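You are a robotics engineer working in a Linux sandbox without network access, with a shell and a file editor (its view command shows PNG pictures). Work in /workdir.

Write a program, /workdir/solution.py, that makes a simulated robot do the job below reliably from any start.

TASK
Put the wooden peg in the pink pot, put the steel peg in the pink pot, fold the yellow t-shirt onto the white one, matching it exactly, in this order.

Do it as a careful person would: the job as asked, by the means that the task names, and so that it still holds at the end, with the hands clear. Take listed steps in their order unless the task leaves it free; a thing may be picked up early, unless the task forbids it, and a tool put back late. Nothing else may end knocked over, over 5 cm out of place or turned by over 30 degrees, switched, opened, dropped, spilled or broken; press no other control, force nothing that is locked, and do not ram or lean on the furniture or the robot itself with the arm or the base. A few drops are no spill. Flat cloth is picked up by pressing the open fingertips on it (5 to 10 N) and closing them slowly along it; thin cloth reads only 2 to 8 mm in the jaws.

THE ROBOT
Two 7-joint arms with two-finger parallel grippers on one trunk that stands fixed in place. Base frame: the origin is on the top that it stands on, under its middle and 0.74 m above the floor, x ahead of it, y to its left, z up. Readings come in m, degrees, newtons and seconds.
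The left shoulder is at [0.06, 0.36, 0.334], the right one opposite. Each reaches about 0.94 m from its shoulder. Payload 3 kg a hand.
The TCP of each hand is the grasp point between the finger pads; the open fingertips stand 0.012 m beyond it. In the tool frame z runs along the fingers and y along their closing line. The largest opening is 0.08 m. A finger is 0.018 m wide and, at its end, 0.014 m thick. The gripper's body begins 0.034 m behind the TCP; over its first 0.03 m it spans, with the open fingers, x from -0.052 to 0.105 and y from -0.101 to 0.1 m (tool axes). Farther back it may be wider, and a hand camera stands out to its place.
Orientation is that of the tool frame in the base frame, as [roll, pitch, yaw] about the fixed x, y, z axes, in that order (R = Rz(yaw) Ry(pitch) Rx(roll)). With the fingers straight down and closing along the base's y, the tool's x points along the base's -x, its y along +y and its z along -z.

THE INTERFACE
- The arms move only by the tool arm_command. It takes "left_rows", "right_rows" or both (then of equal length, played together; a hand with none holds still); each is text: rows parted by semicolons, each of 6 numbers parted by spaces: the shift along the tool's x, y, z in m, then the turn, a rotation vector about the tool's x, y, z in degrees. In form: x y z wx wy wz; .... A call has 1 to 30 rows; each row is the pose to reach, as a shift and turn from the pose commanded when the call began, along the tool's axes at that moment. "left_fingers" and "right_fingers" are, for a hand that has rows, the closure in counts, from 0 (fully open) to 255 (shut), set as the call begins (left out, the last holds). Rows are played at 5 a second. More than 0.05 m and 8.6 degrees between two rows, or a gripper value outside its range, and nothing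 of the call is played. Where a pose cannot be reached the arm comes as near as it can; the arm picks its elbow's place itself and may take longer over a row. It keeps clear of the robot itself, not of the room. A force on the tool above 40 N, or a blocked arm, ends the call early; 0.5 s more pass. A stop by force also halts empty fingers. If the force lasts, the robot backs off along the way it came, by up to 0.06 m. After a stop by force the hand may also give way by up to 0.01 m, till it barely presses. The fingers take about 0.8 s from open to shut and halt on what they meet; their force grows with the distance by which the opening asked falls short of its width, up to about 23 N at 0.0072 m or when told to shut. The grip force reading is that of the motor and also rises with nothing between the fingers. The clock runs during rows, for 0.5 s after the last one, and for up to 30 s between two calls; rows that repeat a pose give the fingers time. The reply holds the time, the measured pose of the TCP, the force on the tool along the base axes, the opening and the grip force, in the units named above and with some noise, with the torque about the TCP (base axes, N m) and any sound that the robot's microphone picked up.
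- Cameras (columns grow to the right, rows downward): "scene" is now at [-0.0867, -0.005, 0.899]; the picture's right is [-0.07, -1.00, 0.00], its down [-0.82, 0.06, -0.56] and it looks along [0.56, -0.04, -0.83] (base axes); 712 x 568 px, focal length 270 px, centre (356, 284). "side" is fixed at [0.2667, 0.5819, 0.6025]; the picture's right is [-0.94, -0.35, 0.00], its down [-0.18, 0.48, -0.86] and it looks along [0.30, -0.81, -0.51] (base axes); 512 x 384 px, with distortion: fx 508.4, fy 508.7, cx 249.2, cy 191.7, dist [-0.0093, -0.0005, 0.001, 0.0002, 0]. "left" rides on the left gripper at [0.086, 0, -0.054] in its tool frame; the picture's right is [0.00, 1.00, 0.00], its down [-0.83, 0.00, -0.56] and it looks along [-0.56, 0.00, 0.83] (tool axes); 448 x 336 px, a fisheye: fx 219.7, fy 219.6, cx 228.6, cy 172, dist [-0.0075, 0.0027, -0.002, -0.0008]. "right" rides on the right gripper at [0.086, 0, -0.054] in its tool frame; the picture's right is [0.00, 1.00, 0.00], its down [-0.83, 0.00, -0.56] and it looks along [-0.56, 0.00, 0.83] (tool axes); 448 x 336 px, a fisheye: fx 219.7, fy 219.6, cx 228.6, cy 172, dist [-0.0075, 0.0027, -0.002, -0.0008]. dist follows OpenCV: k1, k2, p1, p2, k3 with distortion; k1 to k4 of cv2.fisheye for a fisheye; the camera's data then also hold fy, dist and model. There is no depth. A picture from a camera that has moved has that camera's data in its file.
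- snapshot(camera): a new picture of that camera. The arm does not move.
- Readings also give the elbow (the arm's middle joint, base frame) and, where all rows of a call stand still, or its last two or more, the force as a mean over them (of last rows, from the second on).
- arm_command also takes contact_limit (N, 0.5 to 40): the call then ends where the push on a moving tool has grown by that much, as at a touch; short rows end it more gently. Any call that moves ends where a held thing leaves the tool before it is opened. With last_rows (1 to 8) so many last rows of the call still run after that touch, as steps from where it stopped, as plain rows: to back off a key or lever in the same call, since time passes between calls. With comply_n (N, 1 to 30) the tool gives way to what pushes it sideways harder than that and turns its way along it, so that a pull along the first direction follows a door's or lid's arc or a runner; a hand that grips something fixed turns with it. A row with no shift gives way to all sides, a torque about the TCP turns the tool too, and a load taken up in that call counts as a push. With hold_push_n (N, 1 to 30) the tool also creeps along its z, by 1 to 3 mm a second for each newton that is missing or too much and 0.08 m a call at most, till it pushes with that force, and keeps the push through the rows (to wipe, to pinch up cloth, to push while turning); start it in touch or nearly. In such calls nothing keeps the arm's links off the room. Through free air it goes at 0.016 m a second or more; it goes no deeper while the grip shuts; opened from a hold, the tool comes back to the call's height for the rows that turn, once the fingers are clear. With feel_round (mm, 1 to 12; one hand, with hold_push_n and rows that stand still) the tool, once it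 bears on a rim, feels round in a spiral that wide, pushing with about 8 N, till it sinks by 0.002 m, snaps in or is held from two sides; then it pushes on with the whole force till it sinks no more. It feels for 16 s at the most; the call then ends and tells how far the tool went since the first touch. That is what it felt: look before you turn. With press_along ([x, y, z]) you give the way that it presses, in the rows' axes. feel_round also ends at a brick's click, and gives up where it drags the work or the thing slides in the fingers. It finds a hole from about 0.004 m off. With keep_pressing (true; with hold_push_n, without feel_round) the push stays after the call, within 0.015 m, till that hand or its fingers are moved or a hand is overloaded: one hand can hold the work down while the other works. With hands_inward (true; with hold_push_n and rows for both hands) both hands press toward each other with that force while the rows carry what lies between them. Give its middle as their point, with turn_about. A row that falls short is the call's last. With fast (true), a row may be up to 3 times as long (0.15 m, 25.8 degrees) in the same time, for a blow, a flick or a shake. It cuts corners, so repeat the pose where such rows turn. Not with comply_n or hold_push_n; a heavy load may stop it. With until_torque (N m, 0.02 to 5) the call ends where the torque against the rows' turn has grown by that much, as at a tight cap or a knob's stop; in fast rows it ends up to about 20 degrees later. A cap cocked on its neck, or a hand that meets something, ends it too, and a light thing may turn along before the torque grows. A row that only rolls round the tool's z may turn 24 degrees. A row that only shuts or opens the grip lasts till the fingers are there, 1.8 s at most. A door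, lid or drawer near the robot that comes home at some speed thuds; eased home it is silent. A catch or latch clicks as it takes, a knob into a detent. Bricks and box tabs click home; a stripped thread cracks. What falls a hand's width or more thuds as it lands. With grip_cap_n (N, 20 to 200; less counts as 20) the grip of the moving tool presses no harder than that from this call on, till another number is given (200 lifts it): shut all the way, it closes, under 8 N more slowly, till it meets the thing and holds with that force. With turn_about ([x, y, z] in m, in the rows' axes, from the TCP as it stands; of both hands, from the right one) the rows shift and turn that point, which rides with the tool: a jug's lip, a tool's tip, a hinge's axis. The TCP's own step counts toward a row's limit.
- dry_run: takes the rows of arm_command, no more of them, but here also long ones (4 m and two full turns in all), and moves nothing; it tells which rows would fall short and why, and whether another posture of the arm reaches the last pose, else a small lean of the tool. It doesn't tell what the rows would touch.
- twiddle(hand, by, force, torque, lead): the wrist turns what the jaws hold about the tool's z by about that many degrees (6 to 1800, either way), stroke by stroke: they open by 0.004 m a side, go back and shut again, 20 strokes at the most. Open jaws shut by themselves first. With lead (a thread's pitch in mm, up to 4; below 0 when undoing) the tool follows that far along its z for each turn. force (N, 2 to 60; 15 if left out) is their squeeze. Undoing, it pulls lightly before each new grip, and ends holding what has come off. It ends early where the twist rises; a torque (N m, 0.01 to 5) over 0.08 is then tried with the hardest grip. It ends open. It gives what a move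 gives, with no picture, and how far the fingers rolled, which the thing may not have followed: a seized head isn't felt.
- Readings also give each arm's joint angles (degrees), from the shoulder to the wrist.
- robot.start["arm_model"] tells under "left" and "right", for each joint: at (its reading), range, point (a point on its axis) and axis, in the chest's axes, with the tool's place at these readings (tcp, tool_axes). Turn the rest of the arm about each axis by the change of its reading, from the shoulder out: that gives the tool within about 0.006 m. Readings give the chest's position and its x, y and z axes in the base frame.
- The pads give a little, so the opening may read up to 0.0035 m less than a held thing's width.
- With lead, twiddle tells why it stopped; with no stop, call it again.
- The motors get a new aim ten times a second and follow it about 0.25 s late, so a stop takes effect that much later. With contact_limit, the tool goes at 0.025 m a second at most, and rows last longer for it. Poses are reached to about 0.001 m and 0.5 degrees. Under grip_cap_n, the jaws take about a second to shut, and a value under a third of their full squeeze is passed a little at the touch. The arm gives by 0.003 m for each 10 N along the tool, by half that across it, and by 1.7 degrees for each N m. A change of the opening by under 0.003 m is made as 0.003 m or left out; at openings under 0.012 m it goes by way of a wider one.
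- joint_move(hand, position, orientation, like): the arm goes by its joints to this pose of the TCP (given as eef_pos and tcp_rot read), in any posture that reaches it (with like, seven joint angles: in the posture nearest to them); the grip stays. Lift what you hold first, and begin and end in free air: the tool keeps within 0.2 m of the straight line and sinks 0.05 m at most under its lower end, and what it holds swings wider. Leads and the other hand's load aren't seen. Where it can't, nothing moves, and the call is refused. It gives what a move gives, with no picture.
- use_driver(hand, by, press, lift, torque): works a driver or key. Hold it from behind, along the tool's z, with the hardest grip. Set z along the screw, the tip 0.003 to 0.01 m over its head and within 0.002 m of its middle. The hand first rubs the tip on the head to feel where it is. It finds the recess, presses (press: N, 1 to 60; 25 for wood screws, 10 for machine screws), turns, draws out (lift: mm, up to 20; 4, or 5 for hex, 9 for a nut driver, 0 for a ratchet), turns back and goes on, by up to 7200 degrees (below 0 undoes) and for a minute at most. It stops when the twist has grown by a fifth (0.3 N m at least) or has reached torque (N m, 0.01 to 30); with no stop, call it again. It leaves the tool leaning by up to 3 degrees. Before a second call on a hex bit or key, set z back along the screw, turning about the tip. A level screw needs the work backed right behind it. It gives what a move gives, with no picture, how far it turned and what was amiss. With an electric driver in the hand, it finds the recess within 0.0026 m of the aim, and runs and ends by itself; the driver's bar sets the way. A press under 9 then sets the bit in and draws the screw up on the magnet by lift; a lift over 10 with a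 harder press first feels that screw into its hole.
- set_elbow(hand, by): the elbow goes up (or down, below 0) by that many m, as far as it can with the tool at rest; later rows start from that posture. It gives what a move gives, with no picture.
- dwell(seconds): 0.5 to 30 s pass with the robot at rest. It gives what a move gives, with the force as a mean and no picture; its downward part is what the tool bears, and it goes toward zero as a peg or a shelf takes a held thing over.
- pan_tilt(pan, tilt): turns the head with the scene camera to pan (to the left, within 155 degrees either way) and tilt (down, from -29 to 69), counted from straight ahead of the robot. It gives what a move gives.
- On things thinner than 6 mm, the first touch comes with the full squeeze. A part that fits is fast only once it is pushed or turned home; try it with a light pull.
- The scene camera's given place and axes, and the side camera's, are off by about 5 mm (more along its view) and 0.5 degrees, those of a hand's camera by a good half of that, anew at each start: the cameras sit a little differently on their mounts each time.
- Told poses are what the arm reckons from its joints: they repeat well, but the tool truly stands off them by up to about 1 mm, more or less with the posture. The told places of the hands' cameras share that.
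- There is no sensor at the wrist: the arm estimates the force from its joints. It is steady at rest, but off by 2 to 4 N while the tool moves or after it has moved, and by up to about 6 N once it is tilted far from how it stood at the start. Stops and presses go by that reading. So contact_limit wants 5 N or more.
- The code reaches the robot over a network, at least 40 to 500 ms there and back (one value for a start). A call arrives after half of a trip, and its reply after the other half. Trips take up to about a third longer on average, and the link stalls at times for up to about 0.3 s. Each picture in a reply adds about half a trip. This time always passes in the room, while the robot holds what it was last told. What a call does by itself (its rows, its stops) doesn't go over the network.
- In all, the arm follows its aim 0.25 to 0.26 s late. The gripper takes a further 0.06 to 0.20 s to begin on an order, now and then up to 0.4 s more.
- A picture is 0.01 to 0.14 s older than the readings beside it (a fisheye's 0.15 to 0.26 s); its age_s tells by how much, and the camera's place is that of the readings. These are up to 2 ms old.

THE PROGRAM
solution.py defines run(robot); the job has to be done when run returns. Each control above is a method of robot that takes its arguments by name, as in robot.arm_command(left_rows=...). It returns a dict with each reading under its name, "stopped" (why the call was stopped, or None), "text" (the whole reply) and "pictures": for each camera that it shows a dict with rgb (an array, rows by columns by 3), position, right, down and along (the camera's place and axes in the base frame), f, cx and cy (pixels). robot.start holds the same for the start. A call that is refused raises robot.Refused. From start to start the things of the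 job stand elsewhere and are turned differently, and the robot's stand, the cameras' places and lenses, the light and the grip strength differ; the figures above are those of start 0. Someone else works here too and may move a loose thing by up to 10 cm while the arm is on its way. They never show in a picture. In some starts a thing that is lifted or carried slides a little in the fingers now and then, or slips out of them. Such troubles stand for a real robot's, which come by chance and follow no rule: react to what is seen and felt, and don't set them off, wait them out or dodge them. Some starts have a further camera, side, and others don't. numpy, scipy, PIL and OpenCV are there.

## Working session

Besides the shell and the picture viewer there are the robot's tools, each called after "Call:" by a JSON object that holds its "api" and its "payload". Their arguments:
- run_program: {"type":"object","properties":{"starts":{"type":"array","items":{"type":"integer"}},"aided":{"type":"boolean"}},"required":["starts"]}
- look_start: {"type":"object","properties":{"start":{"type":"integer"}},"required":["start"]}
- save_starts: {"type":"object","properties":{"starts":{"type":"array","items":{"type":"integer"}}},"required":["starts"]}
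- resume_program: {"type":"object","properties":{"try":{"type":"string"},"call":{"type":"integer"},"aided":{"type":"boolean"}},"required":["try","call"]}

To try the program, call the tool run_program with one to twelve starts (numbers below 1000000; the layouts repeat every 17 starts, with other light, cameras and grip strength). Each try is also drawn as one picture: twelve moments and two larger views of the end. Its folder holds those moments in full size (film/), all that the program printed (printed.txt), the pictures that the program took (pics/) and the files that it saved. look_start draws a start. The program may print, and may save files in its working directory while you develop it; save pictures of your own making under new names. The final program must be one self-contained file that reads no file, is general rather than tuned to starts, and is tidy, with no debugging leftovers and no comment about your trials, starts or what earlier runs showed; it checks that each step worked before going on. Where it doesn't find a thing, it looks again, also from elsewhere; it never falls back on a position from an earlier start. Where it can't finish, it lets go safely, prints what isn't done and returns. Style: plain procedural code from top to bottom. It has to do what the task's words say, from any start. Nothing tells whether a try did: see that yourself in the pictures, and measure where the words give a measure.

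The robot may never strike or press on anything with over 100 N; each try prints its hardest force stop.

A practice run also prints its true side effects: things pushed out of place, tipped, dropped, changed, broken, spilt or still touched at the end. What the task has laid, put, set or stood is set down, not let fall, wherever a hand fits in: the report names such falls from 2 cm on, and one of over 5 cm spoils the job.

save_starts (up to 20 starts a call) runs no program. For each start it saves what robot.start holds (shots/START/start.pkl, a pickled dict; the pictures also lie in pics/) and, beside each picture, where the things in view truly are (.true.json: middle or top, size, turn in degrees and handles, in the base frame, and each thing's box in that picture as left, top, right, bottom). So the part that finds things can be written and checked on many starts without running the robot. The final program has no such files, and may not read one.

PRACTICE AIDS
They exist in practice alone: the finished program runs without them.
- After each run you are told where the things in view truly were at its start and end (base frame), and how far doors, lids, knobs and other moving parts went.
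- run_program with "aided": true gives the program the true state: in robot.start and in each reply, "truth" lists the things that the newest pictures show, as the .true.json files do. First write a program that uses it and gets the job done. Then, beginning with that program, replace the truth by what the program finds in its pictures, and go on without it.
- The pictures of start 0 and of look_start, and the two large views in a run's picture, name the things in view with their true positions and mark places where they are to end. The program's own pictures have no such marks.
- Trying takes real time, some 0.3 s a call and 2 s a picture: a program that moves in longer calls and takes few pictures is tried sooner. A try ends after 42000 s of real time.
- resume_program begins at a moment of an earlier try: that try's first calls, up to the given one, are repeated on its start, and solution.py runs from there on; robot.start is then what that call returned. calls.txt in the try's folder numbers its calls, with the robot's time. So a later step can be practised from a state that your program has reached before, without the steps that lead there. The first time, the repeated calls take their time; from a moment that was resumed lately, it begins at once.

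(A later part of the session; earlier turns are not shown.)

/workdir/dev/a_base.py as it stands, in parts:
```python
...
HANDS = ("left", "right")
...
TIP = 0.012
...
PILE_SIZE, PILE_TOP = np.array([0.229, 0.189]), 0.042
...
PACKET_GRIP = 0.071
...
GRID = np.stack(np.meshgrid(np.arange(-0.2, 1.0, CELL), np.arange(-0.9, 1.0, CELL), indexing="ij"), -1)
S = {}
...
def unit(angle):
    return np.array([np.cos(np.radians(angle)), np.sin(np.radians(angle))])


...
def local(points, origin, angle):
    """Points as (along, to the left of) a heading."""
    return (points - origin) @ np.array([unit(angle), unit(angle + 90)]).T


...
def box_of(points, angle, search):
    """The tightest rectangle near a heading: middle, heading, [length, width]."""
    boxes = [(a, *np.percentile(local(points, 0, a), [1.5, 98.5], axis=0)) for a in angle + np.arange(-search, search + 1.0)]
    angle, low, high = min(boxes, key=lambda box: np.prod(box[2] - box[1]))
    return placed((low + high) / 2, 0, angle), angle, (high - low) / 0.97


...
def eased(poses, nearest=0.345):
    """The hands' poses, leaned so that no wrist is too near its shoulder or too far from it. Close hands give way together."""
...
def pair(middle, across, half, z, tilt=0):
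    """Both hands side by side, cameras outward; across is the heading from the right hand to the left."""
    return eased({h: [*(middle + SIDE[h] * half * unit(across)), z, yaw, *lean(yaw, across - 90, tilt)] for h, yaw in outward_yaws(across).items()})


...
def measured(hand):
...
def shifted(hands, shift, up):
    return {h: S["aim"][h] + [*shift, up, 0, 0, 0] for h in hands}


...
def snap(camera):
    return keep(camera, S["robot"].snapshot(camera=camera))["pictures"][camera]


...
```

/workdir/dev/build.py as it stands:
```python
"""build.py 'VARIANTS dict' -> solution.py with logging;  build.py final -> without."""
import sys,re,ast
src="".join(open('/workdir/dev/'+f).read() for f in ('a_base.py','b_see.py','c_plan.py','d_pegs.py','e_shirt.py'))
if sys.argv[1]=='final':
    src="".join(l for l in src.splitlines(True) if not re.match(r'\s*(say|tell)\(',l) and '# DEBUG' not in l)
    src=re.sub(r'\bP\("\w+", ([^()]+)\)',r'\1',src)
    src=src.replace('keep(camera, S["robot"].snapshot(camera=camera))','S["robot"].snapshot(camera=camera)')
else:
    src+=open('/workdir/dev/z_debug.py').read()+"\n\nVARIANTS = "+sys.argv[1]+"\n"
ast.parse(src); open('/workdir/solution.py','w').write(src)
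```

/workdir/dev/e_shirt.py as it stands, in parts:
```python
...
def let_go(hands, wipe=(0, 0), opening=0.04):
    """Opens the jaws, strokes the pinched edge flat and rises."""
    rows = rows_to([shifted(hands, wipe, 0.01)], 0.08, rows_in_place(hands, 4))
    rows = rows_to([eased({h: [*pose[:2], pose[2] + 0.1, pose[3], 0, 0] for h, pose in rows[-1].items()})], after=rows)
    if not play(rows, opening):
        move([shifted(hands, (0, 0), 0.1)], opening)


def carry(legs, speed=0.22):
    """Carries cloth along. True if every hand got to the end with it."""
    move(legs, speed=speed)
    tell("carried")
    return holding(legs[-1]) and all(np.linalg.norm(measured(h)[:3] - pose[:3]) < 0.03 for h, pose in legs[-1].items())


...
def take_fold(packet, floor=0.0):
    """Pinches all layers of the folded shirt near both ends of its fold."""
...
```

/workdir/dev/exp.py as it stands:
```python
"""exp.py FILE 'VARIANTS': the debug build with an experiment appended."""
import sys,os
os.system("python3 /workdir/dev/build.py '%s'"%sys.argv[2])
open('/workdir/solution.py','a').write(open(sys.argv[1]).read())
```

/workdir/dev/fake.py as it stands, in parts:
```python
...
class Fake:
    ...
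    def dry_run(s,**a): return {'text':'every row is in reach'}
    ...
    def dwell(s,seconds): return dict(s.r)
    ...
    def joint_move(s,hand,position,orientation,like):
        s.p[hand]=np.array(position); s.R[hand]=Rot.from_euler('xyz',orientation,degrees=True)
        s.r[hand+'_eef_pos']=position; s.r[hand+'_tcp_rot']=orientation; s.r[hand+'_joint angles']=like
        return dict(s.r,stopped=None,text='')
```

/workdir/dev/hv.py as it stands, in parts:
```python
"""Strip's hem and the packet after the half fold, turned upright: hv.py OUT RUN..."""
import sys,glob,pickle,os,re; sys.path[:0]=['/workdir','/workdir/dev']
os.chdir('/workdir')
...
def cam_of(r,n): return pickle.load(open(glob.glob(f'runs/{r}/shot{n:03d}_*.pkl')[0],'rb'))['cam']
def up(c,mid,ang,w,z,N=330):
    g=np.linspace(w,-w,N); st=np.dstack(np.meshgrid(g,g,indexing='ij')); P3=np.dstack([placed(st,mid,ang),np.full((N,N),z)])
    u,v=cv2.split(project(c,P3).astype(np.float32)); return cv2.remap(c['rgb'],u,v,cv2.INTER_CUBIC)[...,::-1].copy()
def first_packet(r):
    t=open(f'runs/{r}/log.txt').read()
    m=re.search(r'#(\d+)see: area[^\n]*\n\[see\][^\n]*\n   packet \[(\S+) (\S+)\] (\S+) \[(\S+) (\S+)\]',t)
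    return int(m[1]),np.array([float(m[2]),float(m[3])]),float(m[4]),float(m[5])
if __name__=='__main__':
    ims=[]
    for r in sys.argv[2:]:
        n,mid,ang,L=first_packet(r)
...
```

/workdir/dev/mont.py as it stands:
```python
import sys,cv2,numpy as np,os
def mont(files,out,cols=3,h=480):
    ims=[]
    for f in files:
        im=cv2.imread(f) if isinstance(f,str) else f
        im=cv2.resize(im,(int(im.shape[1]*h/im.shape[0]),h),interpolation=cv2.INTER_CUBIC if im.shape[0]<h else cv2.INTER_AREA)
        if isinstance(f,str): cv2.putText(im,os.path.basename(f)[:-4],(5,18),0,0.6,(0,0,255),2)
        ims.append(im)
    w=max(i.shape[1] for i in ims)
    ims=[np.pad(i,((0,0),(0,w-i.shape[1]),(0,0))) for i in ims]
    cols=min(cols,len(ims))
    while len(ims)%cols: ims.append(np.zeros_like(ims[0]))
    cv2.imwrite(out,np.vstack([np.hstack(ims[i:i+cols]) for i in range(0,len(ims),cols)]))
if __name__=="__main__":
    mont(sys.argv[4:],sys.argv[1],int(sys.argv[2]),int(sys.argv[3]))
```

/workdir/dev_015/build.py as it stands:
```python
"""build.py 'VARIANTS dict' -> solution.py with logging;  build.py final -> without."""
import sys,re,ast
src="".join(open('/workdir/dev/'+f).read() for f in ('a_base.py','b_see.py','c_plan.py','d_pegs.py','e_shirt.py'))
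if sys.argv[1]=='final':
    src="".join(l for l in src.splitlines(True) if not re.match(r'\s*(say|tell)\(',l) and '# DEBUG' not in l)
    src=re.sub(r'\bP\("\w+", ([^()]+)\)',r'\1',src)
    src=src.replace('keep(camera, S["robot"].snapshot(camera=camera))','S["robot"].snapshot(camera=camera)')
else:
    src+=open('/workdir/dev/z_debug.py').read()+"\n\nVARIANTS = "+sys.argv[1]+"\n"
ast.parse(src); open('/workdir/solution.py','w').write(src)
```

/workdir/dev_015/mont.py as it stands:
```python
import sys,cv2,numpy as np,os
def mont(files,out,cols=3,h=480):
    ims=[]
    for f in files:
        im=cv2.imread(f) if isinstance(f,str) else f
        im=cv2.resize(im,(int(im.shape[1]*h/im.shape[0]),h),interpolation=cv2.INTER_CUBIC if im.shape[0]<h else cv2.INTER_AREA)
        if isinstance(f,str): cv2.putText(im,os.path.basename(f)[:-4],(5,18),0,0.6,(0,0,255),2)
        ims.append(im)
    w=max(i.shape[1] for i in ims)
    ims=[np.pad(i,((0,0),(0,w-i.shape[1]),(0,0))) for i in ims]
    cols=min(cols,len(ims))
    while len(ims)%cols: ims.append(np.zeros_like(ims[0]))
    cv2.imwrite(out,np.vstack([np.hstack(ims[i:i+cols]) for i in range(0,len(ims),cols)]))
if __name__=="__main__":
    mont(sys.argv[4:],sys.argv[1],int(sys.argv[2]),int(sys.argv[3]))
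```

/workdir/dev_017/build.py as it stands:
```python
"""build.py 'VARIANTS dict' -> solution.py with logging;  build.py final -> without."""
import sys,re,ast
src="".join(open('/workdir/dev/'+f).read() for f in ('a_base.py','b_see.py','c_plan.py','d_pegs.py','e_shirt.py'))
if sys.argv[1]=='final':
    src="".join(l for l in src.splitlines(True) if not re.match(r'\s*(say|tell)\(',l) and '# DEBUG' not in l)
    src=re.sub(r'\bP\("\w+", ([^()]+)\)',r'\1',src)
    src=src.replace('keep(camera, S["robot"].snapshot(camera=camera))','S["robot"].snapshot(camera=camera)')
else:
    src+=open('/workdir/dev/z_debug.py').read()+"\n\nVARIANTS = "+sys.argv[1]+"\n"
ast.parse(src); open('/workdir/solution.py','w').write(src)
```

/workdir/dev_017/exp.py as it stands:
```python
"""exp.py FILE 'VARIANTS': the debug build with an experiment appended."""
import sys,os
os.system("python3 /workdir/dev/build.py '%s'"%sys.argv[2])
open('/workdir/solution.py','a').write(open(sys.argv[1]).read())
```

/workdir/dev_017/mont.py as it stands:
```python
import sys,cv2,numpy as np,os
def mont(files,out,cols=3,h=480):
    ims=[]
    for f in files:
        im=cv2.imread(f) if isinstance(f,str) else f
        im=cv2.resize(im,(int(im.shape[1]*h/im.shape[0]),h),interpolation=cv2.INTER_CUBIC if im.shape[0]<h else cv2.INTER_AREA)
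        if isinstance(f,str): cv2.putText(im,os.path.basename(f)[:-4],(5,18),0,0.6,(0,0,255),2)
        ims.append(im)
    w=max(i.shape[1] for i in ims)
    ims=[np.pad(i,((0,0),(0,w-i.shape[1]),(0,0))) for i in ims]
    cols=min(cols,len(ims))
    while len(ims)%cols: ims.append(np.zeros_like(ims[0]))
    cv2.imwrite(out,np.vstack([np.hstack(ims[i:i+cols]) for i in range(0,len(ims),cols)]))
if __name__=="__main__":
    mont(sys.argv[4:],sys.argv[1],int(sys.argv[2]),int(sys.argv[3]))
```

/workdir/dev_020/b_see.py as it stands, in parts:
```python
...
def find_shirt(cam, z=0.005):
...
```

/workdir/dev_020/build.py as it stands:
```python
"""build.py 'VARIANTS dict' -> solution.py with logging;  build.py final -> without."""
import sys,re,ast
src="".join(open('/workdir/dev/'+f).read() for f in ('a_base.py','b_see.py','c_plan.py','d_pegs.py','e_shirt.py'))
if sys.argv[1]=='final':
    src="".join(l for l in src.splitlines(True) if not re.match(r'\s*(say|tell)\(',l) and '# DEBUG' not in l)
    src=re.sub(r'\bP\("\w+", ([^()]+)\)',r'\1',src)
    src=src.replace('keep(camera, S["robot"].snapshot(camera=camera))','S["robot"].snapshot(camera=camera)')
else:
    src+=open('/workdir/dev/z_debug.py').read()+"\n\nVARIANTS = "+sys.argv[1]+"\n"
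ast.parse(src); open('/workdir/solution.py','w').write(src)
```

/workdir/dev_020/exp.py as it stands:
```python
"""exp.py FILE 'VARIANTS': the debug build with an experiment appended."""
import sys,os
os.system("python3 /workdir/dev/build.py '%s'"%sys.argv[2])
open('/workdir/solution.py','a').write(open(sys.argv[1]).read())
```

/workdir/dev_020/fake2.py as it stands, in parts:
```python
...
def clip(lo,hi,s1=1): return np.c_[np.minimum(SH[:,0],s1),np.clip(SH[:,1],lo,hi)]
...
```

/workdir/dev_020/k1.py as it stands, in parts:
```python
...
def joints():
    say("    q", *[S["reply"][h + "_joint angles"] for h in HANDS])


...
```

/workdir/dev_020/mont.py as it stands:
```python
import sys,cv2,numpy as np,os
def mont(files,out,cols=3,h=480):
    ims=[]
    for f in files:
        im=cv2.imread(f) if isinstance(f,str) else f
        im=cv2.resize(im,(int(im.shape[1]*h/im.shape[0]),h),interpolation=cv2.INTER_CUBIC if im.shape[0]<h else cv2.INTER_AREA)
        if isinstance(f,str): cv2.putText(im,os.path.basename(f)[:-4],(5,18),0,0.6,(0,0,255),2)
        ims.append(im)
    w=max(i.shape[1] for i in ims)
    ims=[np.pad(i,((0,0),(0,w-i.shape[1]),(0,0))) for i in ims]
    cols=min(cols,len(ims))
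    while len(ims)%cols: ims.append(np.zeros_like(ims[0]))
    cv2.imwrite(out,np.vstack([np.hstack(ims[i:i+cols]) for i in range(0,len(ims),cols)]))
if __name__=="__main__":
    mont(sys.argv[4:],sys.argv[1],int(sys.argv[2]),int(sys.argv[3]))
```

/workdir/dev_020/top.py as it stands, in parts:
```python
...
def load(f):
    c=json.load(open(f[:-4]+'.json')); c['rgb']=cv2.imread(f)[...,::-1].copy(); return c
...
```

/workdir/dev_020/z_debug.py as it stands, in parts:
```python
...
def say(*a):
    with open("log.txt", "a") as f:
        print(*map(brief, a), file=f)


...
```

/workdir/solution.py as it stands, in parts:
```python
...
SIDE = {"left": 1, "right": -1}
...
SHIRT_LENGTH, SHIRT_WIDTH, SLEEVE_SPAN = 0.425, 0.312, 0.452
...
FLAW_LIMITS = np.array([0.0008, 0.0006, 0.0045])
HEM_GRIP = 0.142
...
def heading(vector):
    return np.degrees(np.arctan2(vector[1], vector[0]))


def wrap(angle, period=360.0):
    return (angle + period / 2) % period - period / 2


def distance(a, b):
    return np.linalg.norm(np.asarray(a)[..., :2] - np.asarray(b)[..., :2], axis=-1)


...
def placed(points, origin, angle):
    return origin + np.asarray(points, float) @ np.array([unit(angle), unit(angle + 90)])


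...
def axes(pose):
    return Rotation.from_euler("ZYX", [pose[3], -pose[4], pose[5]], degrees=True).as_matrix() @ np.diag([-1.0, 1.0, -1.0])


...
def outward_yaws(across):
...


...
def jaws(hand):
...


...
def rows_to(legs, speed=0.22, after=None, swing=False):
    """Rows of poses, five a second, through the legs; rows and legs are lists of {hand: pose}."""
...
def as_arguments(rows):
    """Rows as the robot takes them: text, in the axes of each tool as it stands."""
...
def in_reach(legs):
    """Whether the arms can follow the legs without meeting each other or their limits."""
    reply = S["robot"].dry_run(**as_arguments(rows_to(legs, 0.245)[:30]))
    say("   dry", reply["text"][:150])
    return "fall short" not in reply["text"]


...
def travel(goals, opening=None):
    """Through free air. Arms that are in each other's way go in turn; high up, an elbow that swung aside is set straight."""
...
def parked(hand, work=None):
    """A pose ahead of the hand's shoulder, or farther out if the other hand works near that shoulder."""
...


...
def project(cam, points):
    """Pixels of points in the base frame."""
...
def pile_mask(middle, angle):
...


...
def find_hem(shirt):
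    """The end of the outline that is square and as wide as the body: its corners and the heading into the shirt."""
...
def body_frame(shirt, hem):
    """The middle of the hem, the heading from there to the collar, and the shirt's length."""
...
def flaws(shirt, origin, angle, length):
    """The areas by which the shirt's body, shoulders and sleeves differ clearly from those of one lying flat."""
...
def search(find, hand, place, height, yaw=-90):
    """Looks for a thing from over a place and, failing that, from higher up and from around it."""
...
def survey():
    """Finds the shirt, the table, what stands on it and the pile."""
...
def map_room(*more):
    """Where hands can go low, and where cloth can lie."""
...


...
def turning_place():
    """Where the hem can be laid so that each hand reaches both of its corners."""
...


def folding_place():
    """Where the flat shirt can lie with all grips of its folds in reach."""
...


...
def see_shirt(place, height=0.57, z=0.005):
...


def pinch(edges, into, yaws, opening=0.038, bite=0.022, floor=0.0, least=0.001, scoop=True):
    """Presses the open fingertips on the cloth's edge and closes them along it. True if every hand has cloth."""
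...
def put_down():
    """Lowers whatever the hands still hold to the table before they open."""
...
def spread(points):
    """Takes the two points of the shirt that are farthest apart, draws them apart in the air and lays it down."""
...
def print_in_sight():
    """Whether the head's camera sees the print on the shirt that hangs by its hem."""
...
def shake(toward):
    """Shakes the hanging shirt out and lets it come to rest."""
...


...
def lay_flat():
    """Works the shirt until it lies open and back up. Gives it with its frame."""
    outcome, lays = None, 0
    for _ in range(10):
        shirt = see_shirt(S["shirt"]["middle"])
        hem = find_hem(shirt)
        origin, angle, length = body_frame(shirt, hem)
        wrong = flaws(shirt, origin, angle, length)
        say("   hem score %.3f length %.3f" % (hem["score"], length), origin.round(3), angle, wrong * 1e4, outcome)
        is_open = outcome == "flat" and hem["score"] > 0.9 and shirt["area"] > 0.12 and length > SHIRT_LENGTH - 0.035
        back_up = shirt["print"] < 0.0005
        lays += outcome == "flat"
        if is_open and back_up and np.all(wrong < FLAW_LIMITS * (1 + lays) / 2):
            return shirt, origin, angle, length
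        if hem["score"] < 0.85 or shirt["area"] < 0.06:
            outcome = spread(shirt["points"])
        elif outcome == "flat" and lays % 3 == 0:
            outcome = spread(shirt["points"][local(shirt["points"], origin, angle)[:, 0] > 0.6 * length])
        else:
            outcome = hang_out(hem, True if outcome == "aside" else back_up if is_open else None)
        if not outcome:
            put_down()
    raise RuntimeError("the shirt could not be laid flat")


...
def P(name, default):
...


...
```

```bash
cd /workdir; cat > dev/x1.py <<'EOF'


def corners(tag, pile, cams=("side",)):
    for c in cams:
        snap(c)
    Y = [t for t in S["snap"].get("truth") or [] if t["name"].startswith("yellow")]
    f = lambda p: "(%.0f %.0f z%.0f)" % (*1e3 * local(np.array(p[:2]), pile["middle"], pile["angle"]), 1e3 * p[2])
    for y in Y:
        say(tag, "mid", f(y["centre"]), "hem", *map(f, y["own_corners"][:2]), "sleeves", *map(f, y["own_corners"][2:]), "neck", f(y["neck"]), "top %.3f" % y["top_z"])


def run(robot):
    S.update(robot=robot, reply=robot.start, moving=[], away=None, table=np.ones(GRID.shape[:2], bool), near=np.ones(GRID.shape[:2], bool))
    S["reply"] = robot.dwell(seconds=0.5)
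    S["aim"] = {hand: measured(hand) for hand in HANDS}
    pile = {"middle": np.array([0.556, 0.244]), "angle": 1.5}
    packet = find_shirt(snap("left"), 0.015)
    packet["middle"], packet["angle"], packet["size"] = box_of(packet["points"], 21, 15)
    corners("table", packet)
    take_fold(packet)
    length = packet["size"][0]
    hang, touch, end = length - 0.015, -0.132, length / 2 - 0.022
    at = lambda s, z: pair(pile["middle"] + unit(pile["angle"]) * s, pile["angle"] + 90, PACKET_GRIP, PILE_TOP + TIP + z)
    lift = [eased(shifted(HANDS, unit(packet["angle"]) * s, z)) for s, z in ((0.03, 0.1), (0.11, 0.21), (0.13, 0.27))]
    bulge = 0.014
    down = [at(touch, hang), at((touch + end) / 2 + bulge, hang / 2 + bulge), at(end - 0.015, 0.035), at(end, 0.016)]
    carry(lift[:2], 0.15)
    corners("lifted", packet)
    carry(lift[2:] + [at(touch - 0.02, hang + 0.04)], 0.15)
    corners("hang", pile, ("left", "right", "side"))
    for k, leg in enumerate([down[0], {h: (down[0][h] + down[1][h]) / 2 for h in HANDS}] + down[1:]):
        carry([leg], 0.12)
        corners("down %d" % k, pile)
    let_go(HANDS, unit(pile["angle"]) * 0.02, 0.05)
    corners("end", pile)
EOF
python3 dev/exp.py dev/x1.py '{}'
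```

```text
(no output)
```

Call:
{"api": "resume_program", "payload": {"try": "runs/021_start210", "call": 103, "aided": true}}

```text
start 210: the program ran to its end; ended at 240 s after 25 calls; force stops 0; side effects: ws pile was pushed out of place; picture: runs/022_start210/film.png
truly, at the start (base frame, m): wooden peg middle [0.652, -0.125, 0.008], turned -101.0 degrees; pink pot middle [0.491, -0.21, 0.025], turned 76.0 degrees; steel peg middle [0.623, -0.309, 0.008], turned 17.0 degrees; yellow t-shirt middle [0.517, 0.161, 0.032], its own corners (two of the hem, then the upper outer ends) [[0.596, 0.165, 0.001], [0.524, 0.157, 0.001], [0.468, 0.259, 0.001], [0.572, 0.084, 0.001]], the middle of its top edge [0.433, 0.183, 0.005], 20% lying open
truly, at the end (base frame, m): wooden peg middle [0.492, -0.211, 0.012], turned -101.0 degrees; pink pot middle [0.491, -0.21, 0.025], turned 76.0 degrees; steel peg middle [0.493, -0.211, 0.028], turned -11.0 degrees; yellow t-shirt middle [0.564, 0.242, 0.055], its own corners (two of the hem, then the upper outer ends) [[0.489, 0.194, 0.047], [0.484, 0.286, 0.048], [0.533, 0.304, 0.059], [0.539, 0.172, 0.06]], the middle of its top edge [0.44, 0.243, 0.039], 29% lying open; folded white t-shirt middle [0.559, 0.241, 0.031], turned 92.0 degrees; folded blue t-shirt middle [0.558, 0.237, 0.01], turned 91.0 degrees
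```

```bash
cd /workdir; grep -E "mid|shut" runs/022_start210/log.txt | cut -c1-220; cat > dev/sv.py <<'EOF'
"""All shots of a run, side ones cropped: sv.py OUT COLS RUN [skip]"""
import sys,glob,pickle,os; sys.path[:0]=['/workdir','/workdir/dev']
os.chdir('/workdir')
import cv2,numpy as np
from solution import project
from mont import mont
ims=[]
for f in sorted(glob.glob(f'runs/{sys.argv[3]}/shot*.pkl'))[int(sys.argv[4]) if len(sys.argv)>4 else 0:]:
    d=pickle.load(open(f,'rb')); c=d['cam']; im=c['rgb'][...,::-1]
    Y=[t for t in d['truth'] or [] if t['name'].startswith('yellow')]
    if d['tag']=='side' and Y:
        u,v=project(c,Y[0]['centre']); im=cv2.getRectSubPix(np.ascontiguousarray(im),(260,260),(float(u),float(v)))
    else: im=im[:,56:392]
    im=cv2.resize(im,(490,490),interpolation=cv2.INTER_CUBIC); cv2.putText(im,os.path.basename(f)[4:-4],(4,20),0,0.7,(0,0,255),2); ims.append(im)
mont(ims,sys.argv[1],int(sys.argv[2]),490)
EOF
python3 dev/sv.py v/m.png 4 022_start210 1
```

```text
#1#2table mid (-6 -4 z12) hem (91 -32 z7) (87 20 z4) sleeves (14 60 z19) (8 -74 z16) neck (108 -3 z2) top 0.035
[shut] t=220.7 real=2367 | l 0.318 -0.006 0.020 -68 0 0 F[-4.0, -1.0, 9.2] w0.0074 | r 0.376 -0.134 0.020 112 -0 -0 F[-2.3, -2.6, 10.3] w0.0065
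#3lifted mid (37 -4 z129) hem (56 -45 z43) (47 39 z33) sleeves (41 63 z96) (41 -73 z105) neck (25 -1 z6) top 0.235
#4#5#6hang mid (-148 -4 z189) hem (-130 -48 z104) (-139 45 z94) sleeves (-140 63 z157) (-144 -70 z164) neck (-162 0 z65) top 0.296
#7down 0 mid (-129 -4 z150) hem (-112 -47 z64) (-121 45 z55) sleeves (-121 64 z117) (-125 -70 z124) neck (-144 1 z26) top 0.257
#8down 1 mid (-80 -4 z112) hem (-88 -49 z48) (-109 44 z43) sleeves (-79 60 z80) (-75 -70 z85) neck (-118 2 z2) top 0.215
#9down 2 mid (-48 -4 z88) hem (-91 -50 z44) (-109 44 z44) sleeves (-65 59 z67) (-62 -74 z74) neck (-122 2 z3) top 0.174
#10down 3 mid (-1 -3 z59) hem (-70 -48 z46) (-77 45 z49) sleeves (-25 60 z59) (-24 -73 z61) neck (-119 2 z32) top 0.098
#11down 4 mid (10 -3 z56) hem (-67 -48 z47) (-67 44 z49) sleeves (-17 59 z58) (-14 -73 z58) neck (-111 1 z42) top 0.080
#12end mid (8 -2 z55) hem (-68 -48 z47) (-71 44 z48) sleeves (-21 61 z59) (-19 -72 z60) neck (-116 2 z39) top 0.079
```

View /workdir/v/m.png

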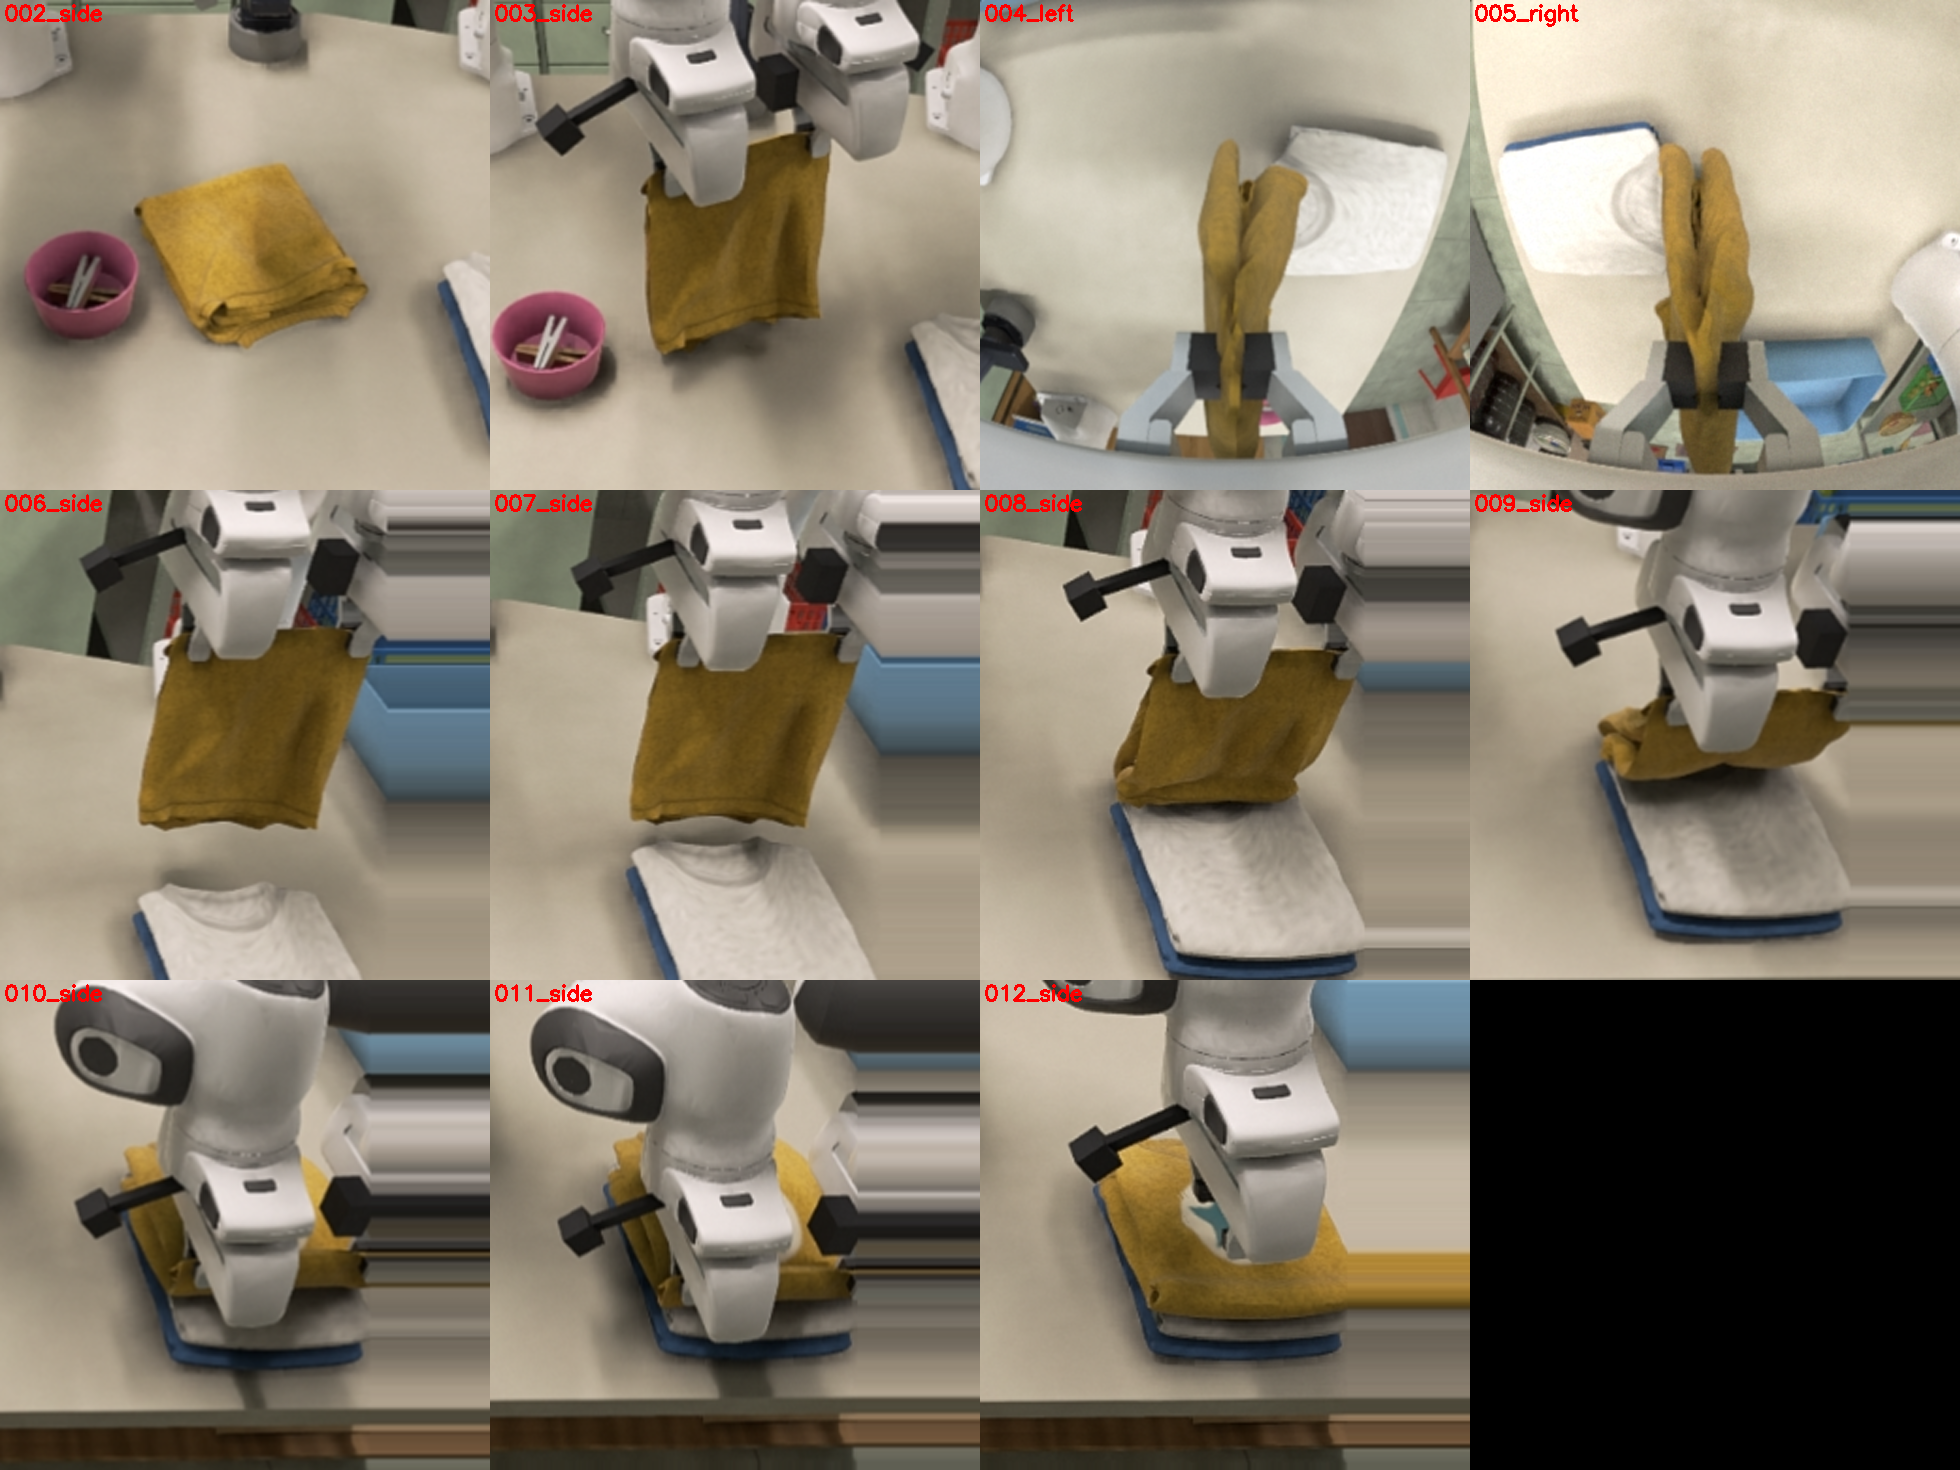

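```bash
cd /workdir; cat > dev/hem.py <<'EOF'
"""The hem of the shirt each time it was laid flat: hem.py OUT COLS RUN..."""
import sys; sys.path[:0]=['/workdir','/workdir/dev']
from hv import *
def flats(r):
    t=open(f'runs/{r}/log.txt').read()
    return [(int(m[1]),np.array([float(m[3]),float(m[4])]),float(m[5]),float(m[2])) for m in re.finditer(r'#(\d+)see: area[^\n]*\n\[see\][^\n]*\n   hem score \S+ length (\S+) \[(\S+) (\S+)\] (\S+) \[[^\]]*\] flat',t)]
def hem_image(r,n,o,a,L,tag=''):
    im=up(cam_of(r,n),o+unit(a)*0.06,a,0.18,0.003,490)[130:360].astype(np.float32)
    g=im.mean(2); m=im[...,2]-im[...,0]>0.45*im[...,2]
    lo=cv2.GaussianBlur(g*m,(0,0),18)/(cv2.GaussianBlur(m*1.0,(0,0),18)+1e-3)
    out=np.where(m,np.clip(150+600*(cv2.GaussianBlur(g,(0,0),1.2)/(lo+1)-1),0,240),255).astype(np.uint8)
    out=cv2.cvtColor(out,cv2.COLOR_GRAY2BGR); cv2.putText(out,'%s #%d L%.3f %s'%(r.split('start')[1],n,L,tag),(4,226),0,0.55,(0,0,255),2); return out
if __name__=='__main__':
    ims=[hem_image(r,*f) for r in sys.argv[3:] for f in flats(r)]
    N=int(sys.argv[2]); ims+=[ims[0]*0]*(-len(ims)%N)
    cv2.imwrite(sys.argv[1],np.vstack([np.hstack(ims[i:i+N]) for i in range(0,len(ims),N)]))
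EOF
python3 dev/hem.py v/m.png 4 $(cd runs; ls -d 021_* 018_*); for r in runs/021_* runs/018_*; do echo -n "${r: -3} "; grep -B9 "flat$" $r/log.txt | grep -E "^\[shut" | tail -1 | sed -E 's/real=[0-9]+//; s/F\[[^]]*\]//g' | cut -c1-120; done
```

```text
206 [shut] t=133.3  | l 0.296 -0.007 0.015 2 -0 -0  w0.0027 | r 0.573 0.005 0.015 182 -0 -0  w0.0019
208 [shut] t=99.9  | l 0.448 0.325 0.014 -96 -0 0  w0.0018 | r 0.420 0.061 0.016 84 0 0  w0.0026
209 [shut] t=207.3  | l 0.314 -0.018 0.015 2 0 0  w0.0023 | r 0.583 -0.009 0.015 182 -0 -0  w0.0020
210 [shut] t=95.0  | l 0.476 0.307 0.015 -98 0 0  w0.0028 | r 0.437 0.037 0.016 82 0 -0  w0.0034
211 [shut] t=114.1  | l 0.464 0.253 0.015 -92 0 0  w0.0022 | r 0.454 -0.024 0.015 88 0 0  w0.0025
213 [shut] t=127.0  | l 0.299 0.009 0.015 2 -0 -0  w0.0025 | r 0.574 0.017 0.016 182 -0 -0  w0.0017
214 [shut] t=98.8  | l 0.418 0.212 0.015 -87 0 0  w0.0026 | r 0.429 -0.055 0.015 93 0 -0  w0.0023
215 [shut] t=97.9  | l 0.470 0.311 0.015 -101 0 0  w0.0025 | r 0.420 0.055 0.016 79 0 -0  w0.0023
216 [shut] t=127.5  | l 0.305 -0.011 0.014 0 0 -0  w0.0030 | r 0.578 -0.008 0.015 180 -0 -0  w0.0018
218 [shut] t=94.7  | l 0.429 0.188 0.015 -91 0 0  w0.0020 | r 0.423 -0.089 0.015 89 0 -0  w0.0020
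219 220 [shut] t=148.2  | l 0.315 -0.010 0.014 -1 0 -0  w0.0037 | r 0.580 -0.012 0.015 179 -0 0  w0.0020
144 [shut] t=113.8  | l 0.458 0.366 0.015 -108 0 0  w0.0027 | r 0.365 0.095 0.015 72 0 -0  w0.0025
149 [shut] t=142.9  | l 0.304 -0.008 0.015 0 0 -0  w0.0032 | r 0.577 -0.005 0.014 180 -0 -0  w0.0024
151 153 [shut] t=130.3  | l 0.297 0.008 0.015 -2 0 -0  w0.0027 | r 0.576 0.001 0.015 178 -0 -0  w0.0025
154 [shut] t=138.4  | l 0.300 0.011 0.015 2 0 0  w0.0024 | r 0.581 0.026 0.016 183 -0 0  w0.0020
156 [shut] t=93.5  | l 0.463 0.310 0.014 -97 0 0  w0.0025 | r 0.430 0.041 0.015 83 0 -0  w0.0040
```

View /workdir/v/m.png

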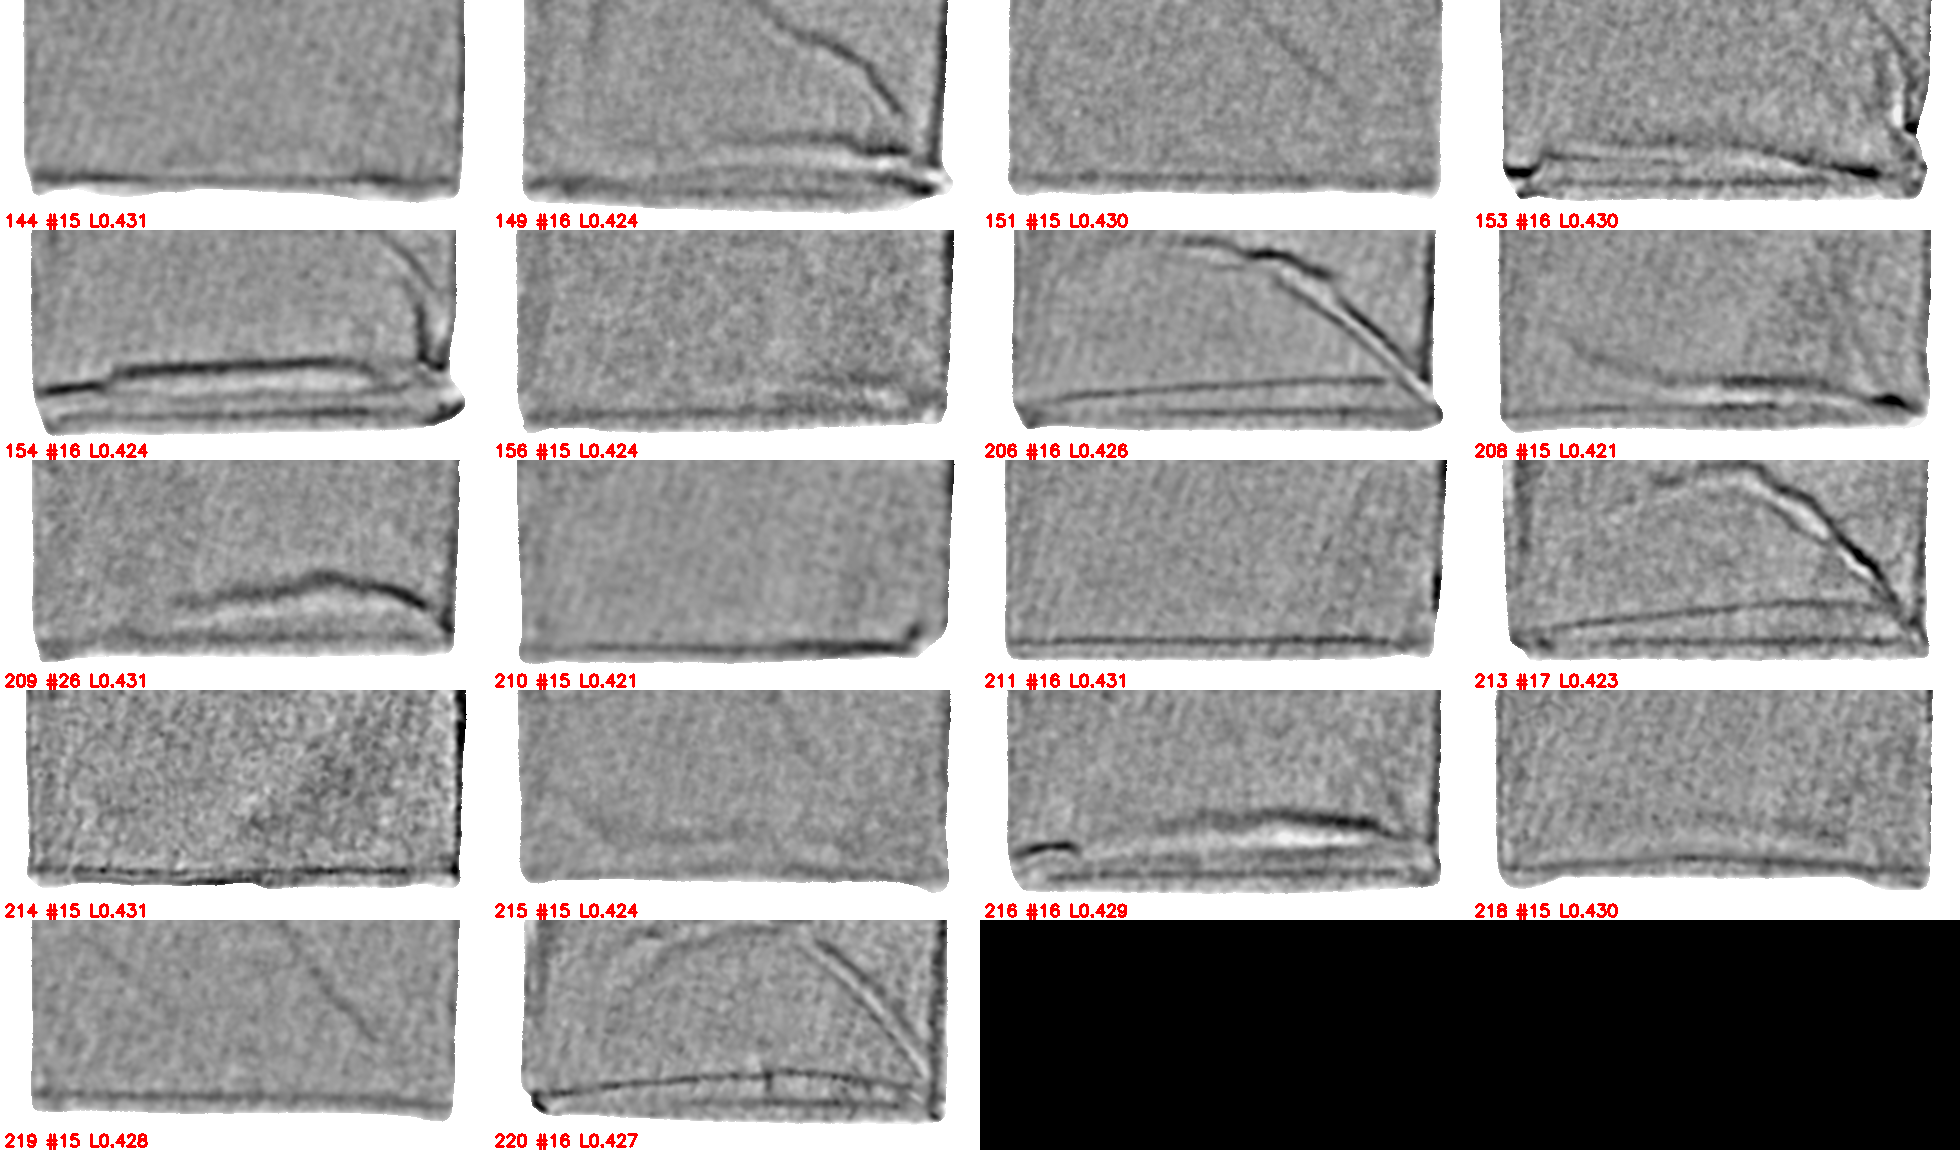

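```bash
cd /workdir; python3 - <<'EOF'
import re,glob,json
cases=[]
for d in sorted(glob.glob('/workdir/runs/021_*')+glob.glob('/workdir/runs/018_*')):
    L=open(d+'/log.txt').read().split('\n')
    i=[i for i,l in enumerate(L) if 'packet' in l and 'fill' in l][0]; j=max(k for k in range(i) if 'side -1' in L[k])
    t=float(re.search(r't=(\S+)',[l for l in L[j:i] if l.startswith('[pressed')][0])[1])
    J=[l for l in open(d+'/joints.txt').read().split('\n') if l]
    k=[n for n,l in enumerate(J) if abs(float(l.split()[0])-t)<0.06][0]
    f=lambda l:[[float(v) for v in p.replace('q','').split()[1:]] for p in l.split('|')[1:]]
    if d[-3:] in('219','151'): continue
    cases.append((d[-3:],f(J[k-1]),[p[:4] for p in f(J[k])]))
json.dump(cases,open('/tmp/cases.json','w')); print(len(cases),cases[0])
EOF
cat > dev/x2.py <<'EOF'


WAYS = [dict(), dict(taut=0.005), dict(drop=1), dict(bite=0.014), dict(end=0.038), dict(taut=0.005, drop=1, bite=0.014)]


def hang_out(hem, faces_right):
    v = WAYS[(P("first", 0) + S.setdefault("cycle", 0)) % len(WAYS)]
    corners = dict(zip(HANDS, hem["corners"]))
    across = wrap(heading(corners["left"] - corners["right"]) - 90) + 90
    if not -25 < across < 205:
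        corners, across = dict(zip(HANDS, hem["corners"][::-1])), wrap(across + 90) + 90
    half = min(HEM_GRIP, distance(*hem["corners"]) / 2) + v.get("taut", 0)
    origin, angle = folding_place()
    at = lambda s, z, tilt=0: pair(origin + unit(angle) * s, angle + 90, half, z, tilt)
    bite = v.get("bite", 0.02)
    if not pinch({h: corners[h] - SIDE[h] * 0.014 * unit(across) for h in HANDS}, hem["angle"], outward_yaws(across), bite + 0.015, bite):
        return None
    if not (carry([shifted(HANDS, unit(hem["angle"]) * 0.08, 0.2), at(0.27, 0.5)]) and shake(angle) and carry([at(0.42, 0.48, 10)], 0.15)):
        return None
    if faces_right or faces_right is None and print_in_sight():
        outcome, legs = "flat", [at(0.42, 0.44, 10), at(0.24, 0.25), at(0.07, 0.07 + 0.01 * v.get("drop", 0))]
        legs += [at(-0.004, 0.045), at(0.004, 0.025)] if v.get("drop") else [at(0, v.get("end", 0.025))]
        say("WAY %d" % WAYS.index(v), "cycle %d" % S["cycle"], jaws("left"), jaws("right"), distance(*hem["corners"]))
        S["cycle"] += 1
    else:
        start, across = origin + unit(angle) * 0.3, angle + 90
        origin, angle = turning_place()
        at = lambda s, z: pair(origin + unit(angle) * s, angle - 90 + 70 * (z - 0.024), half, z)
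        halfway = pair((start + origin + unit(angle) * 0.2) / 2, (across + angle - 60) / 2, half, 0.48)
        outcome, legs = "aside", [halfway, at(0.3, 0.47), at(0.3, 0.43), at(0.11, 0.24), at(0.165, 0.185), at(0.05, 0.06), at(0, 0.024)]
    if not carry(legs):
        return None
    let_go(HANDS, unit(angle) * -0.02)
    S["shirt"]["middle"] = origin + unit(angle) * 0.2
    return outcome


def kinematics(name, before, low):
    for h, row in list(zip(HANDS, before))[::-1]:
        pose = np.array(row[:6])
        S["reply"] = S["robot"].joint_move(hand=h, position=row[:3], orientation=Rotation.from_matrix(axes(pose)).as_euler("xyz", degrees=True).tolist(), like=row[6:])
        S["aim"][h] = measured(h)
    middle, across = (np.array(low[0][:2]) + low[1][:2]) / 2, heading(np.subtract(low[0][:2], low[1][:2]))
    out = []
    for splay in (0, 3, 6):
        for half in (0.071, 0.066, 0.061, 0.056):
            at = lambda s, z: {h: np.array([*placed([s, SIDE[h] * half], middle, across - 90), z, p[3], splay, 0]) for h, p in zip(HANDS, low)}
            legs = [at(0, 0.099), at(0, 0.03), at(0.016, 0.016)] + [eased(at(0.016 + 0.37 * (1 - np.cos(np.pi * p)) / 2, 0.016 + 0.016 * p + 0.139 * np.sin(np.pi * p))) for p in np.linspace(0, 1, 14)[1:]]
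            text = S["robot"].dry_run(**as_arguments(rows_to(legs, 0.245)[:30]))["text"]
            out.append("ok" if "fall short" not in text else text[0] + text.split("row ")[1][:2].strip(" ,") + ("m" if "meet" in text else "?"))
        out.append("|")
    say("KIN", name, *out)


def run(robot):
    S.update(robot=robot, reply=robot.start, moving=[], away=None, table=np.ones(GRID.shape[:2], bool))
    S["aim"] = {hand: measured(hand) for hand in HANDS}
    travel({h: parked(h) for h in HANDS})
    for case in P("cases", []):
        kinematics(*case)
    travel({h: parked(h) for h in HANDS})
    cams = survey()
    S["pot"] = next(filter(None, map(find_pot, cams)))
    map_room(pile_mask(S["pile"]["middle"], S["pile"]["angle"]))
    global FLAW_LIMITS
    outcome = None
    for _ in range(11):
        shirt = see_shirt(S["shirt"]["middle"])
        hem = find_hem(shirt)
        origin, angle, length = body_frame(shirt, hem)
        wrong = flaws(shirt, origin, angle, length)
        say("   hem score %.3f length %.3f" % (hem["score"], length), origin.round(3), angle, wrong * 1e4, outcome)
        if S.get("cycle", 0) >= 6:
            break
        is_open = outcome == "flat" and hem["score"] > 0.9 and shirt["area"] > 0.12 and length > SHIRT_LENGTH - 0.035
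        if hem["score"] < 0.85 or shirt["area"] < 0.06:
            outcome = spread(shirt["points"])
        else:
            outcome = hang_out(hem, True if outcome == "aside" else shirt["print"] < 0.0005 if is_open else None)
        if not outcome:
            put_down()
EOF
python3 - <<'EOF'
import json,os
cases=json.load(open('/tmp/cases.json'))
starts=[221,222,223,226,230,233,224,225,227,232,235,229]
print([s%17 for s in starts])
V={s:{"first":i%6,"cases":cases[i::12]} for i,s in enumerate(starts)}
os.system("cd /workdir; python3 dev/build.py '{}'")
open('/workdir/solution.py','a').write("\nVARIANTS = %r\n"%V+open('/workdir/dev/x2.py').read())
import ast; ast.parse(open('/workdir/solution.py').read())
EOF
```

```text
16 ('144', [[0.233, 0.066, 0.184, -72.0, -1.0, -0.0, 70.0, -20.0, -12.0, 165.0, -7.0, 36.0, -8.0], [0.318, -0.202, 0.184, 108.0, -3.0, 11.0, 9.0, -24.0, 25.0, 164.0, 13.0, 50.0, -86.0]], [[0.256, -0.004, 0.016, -72.0], [0.296, -0.133, 0.016, 108.0]])
[0, 1, 2, 5, 9, 12, 3, 4, 6, 11, 14, 8]
```

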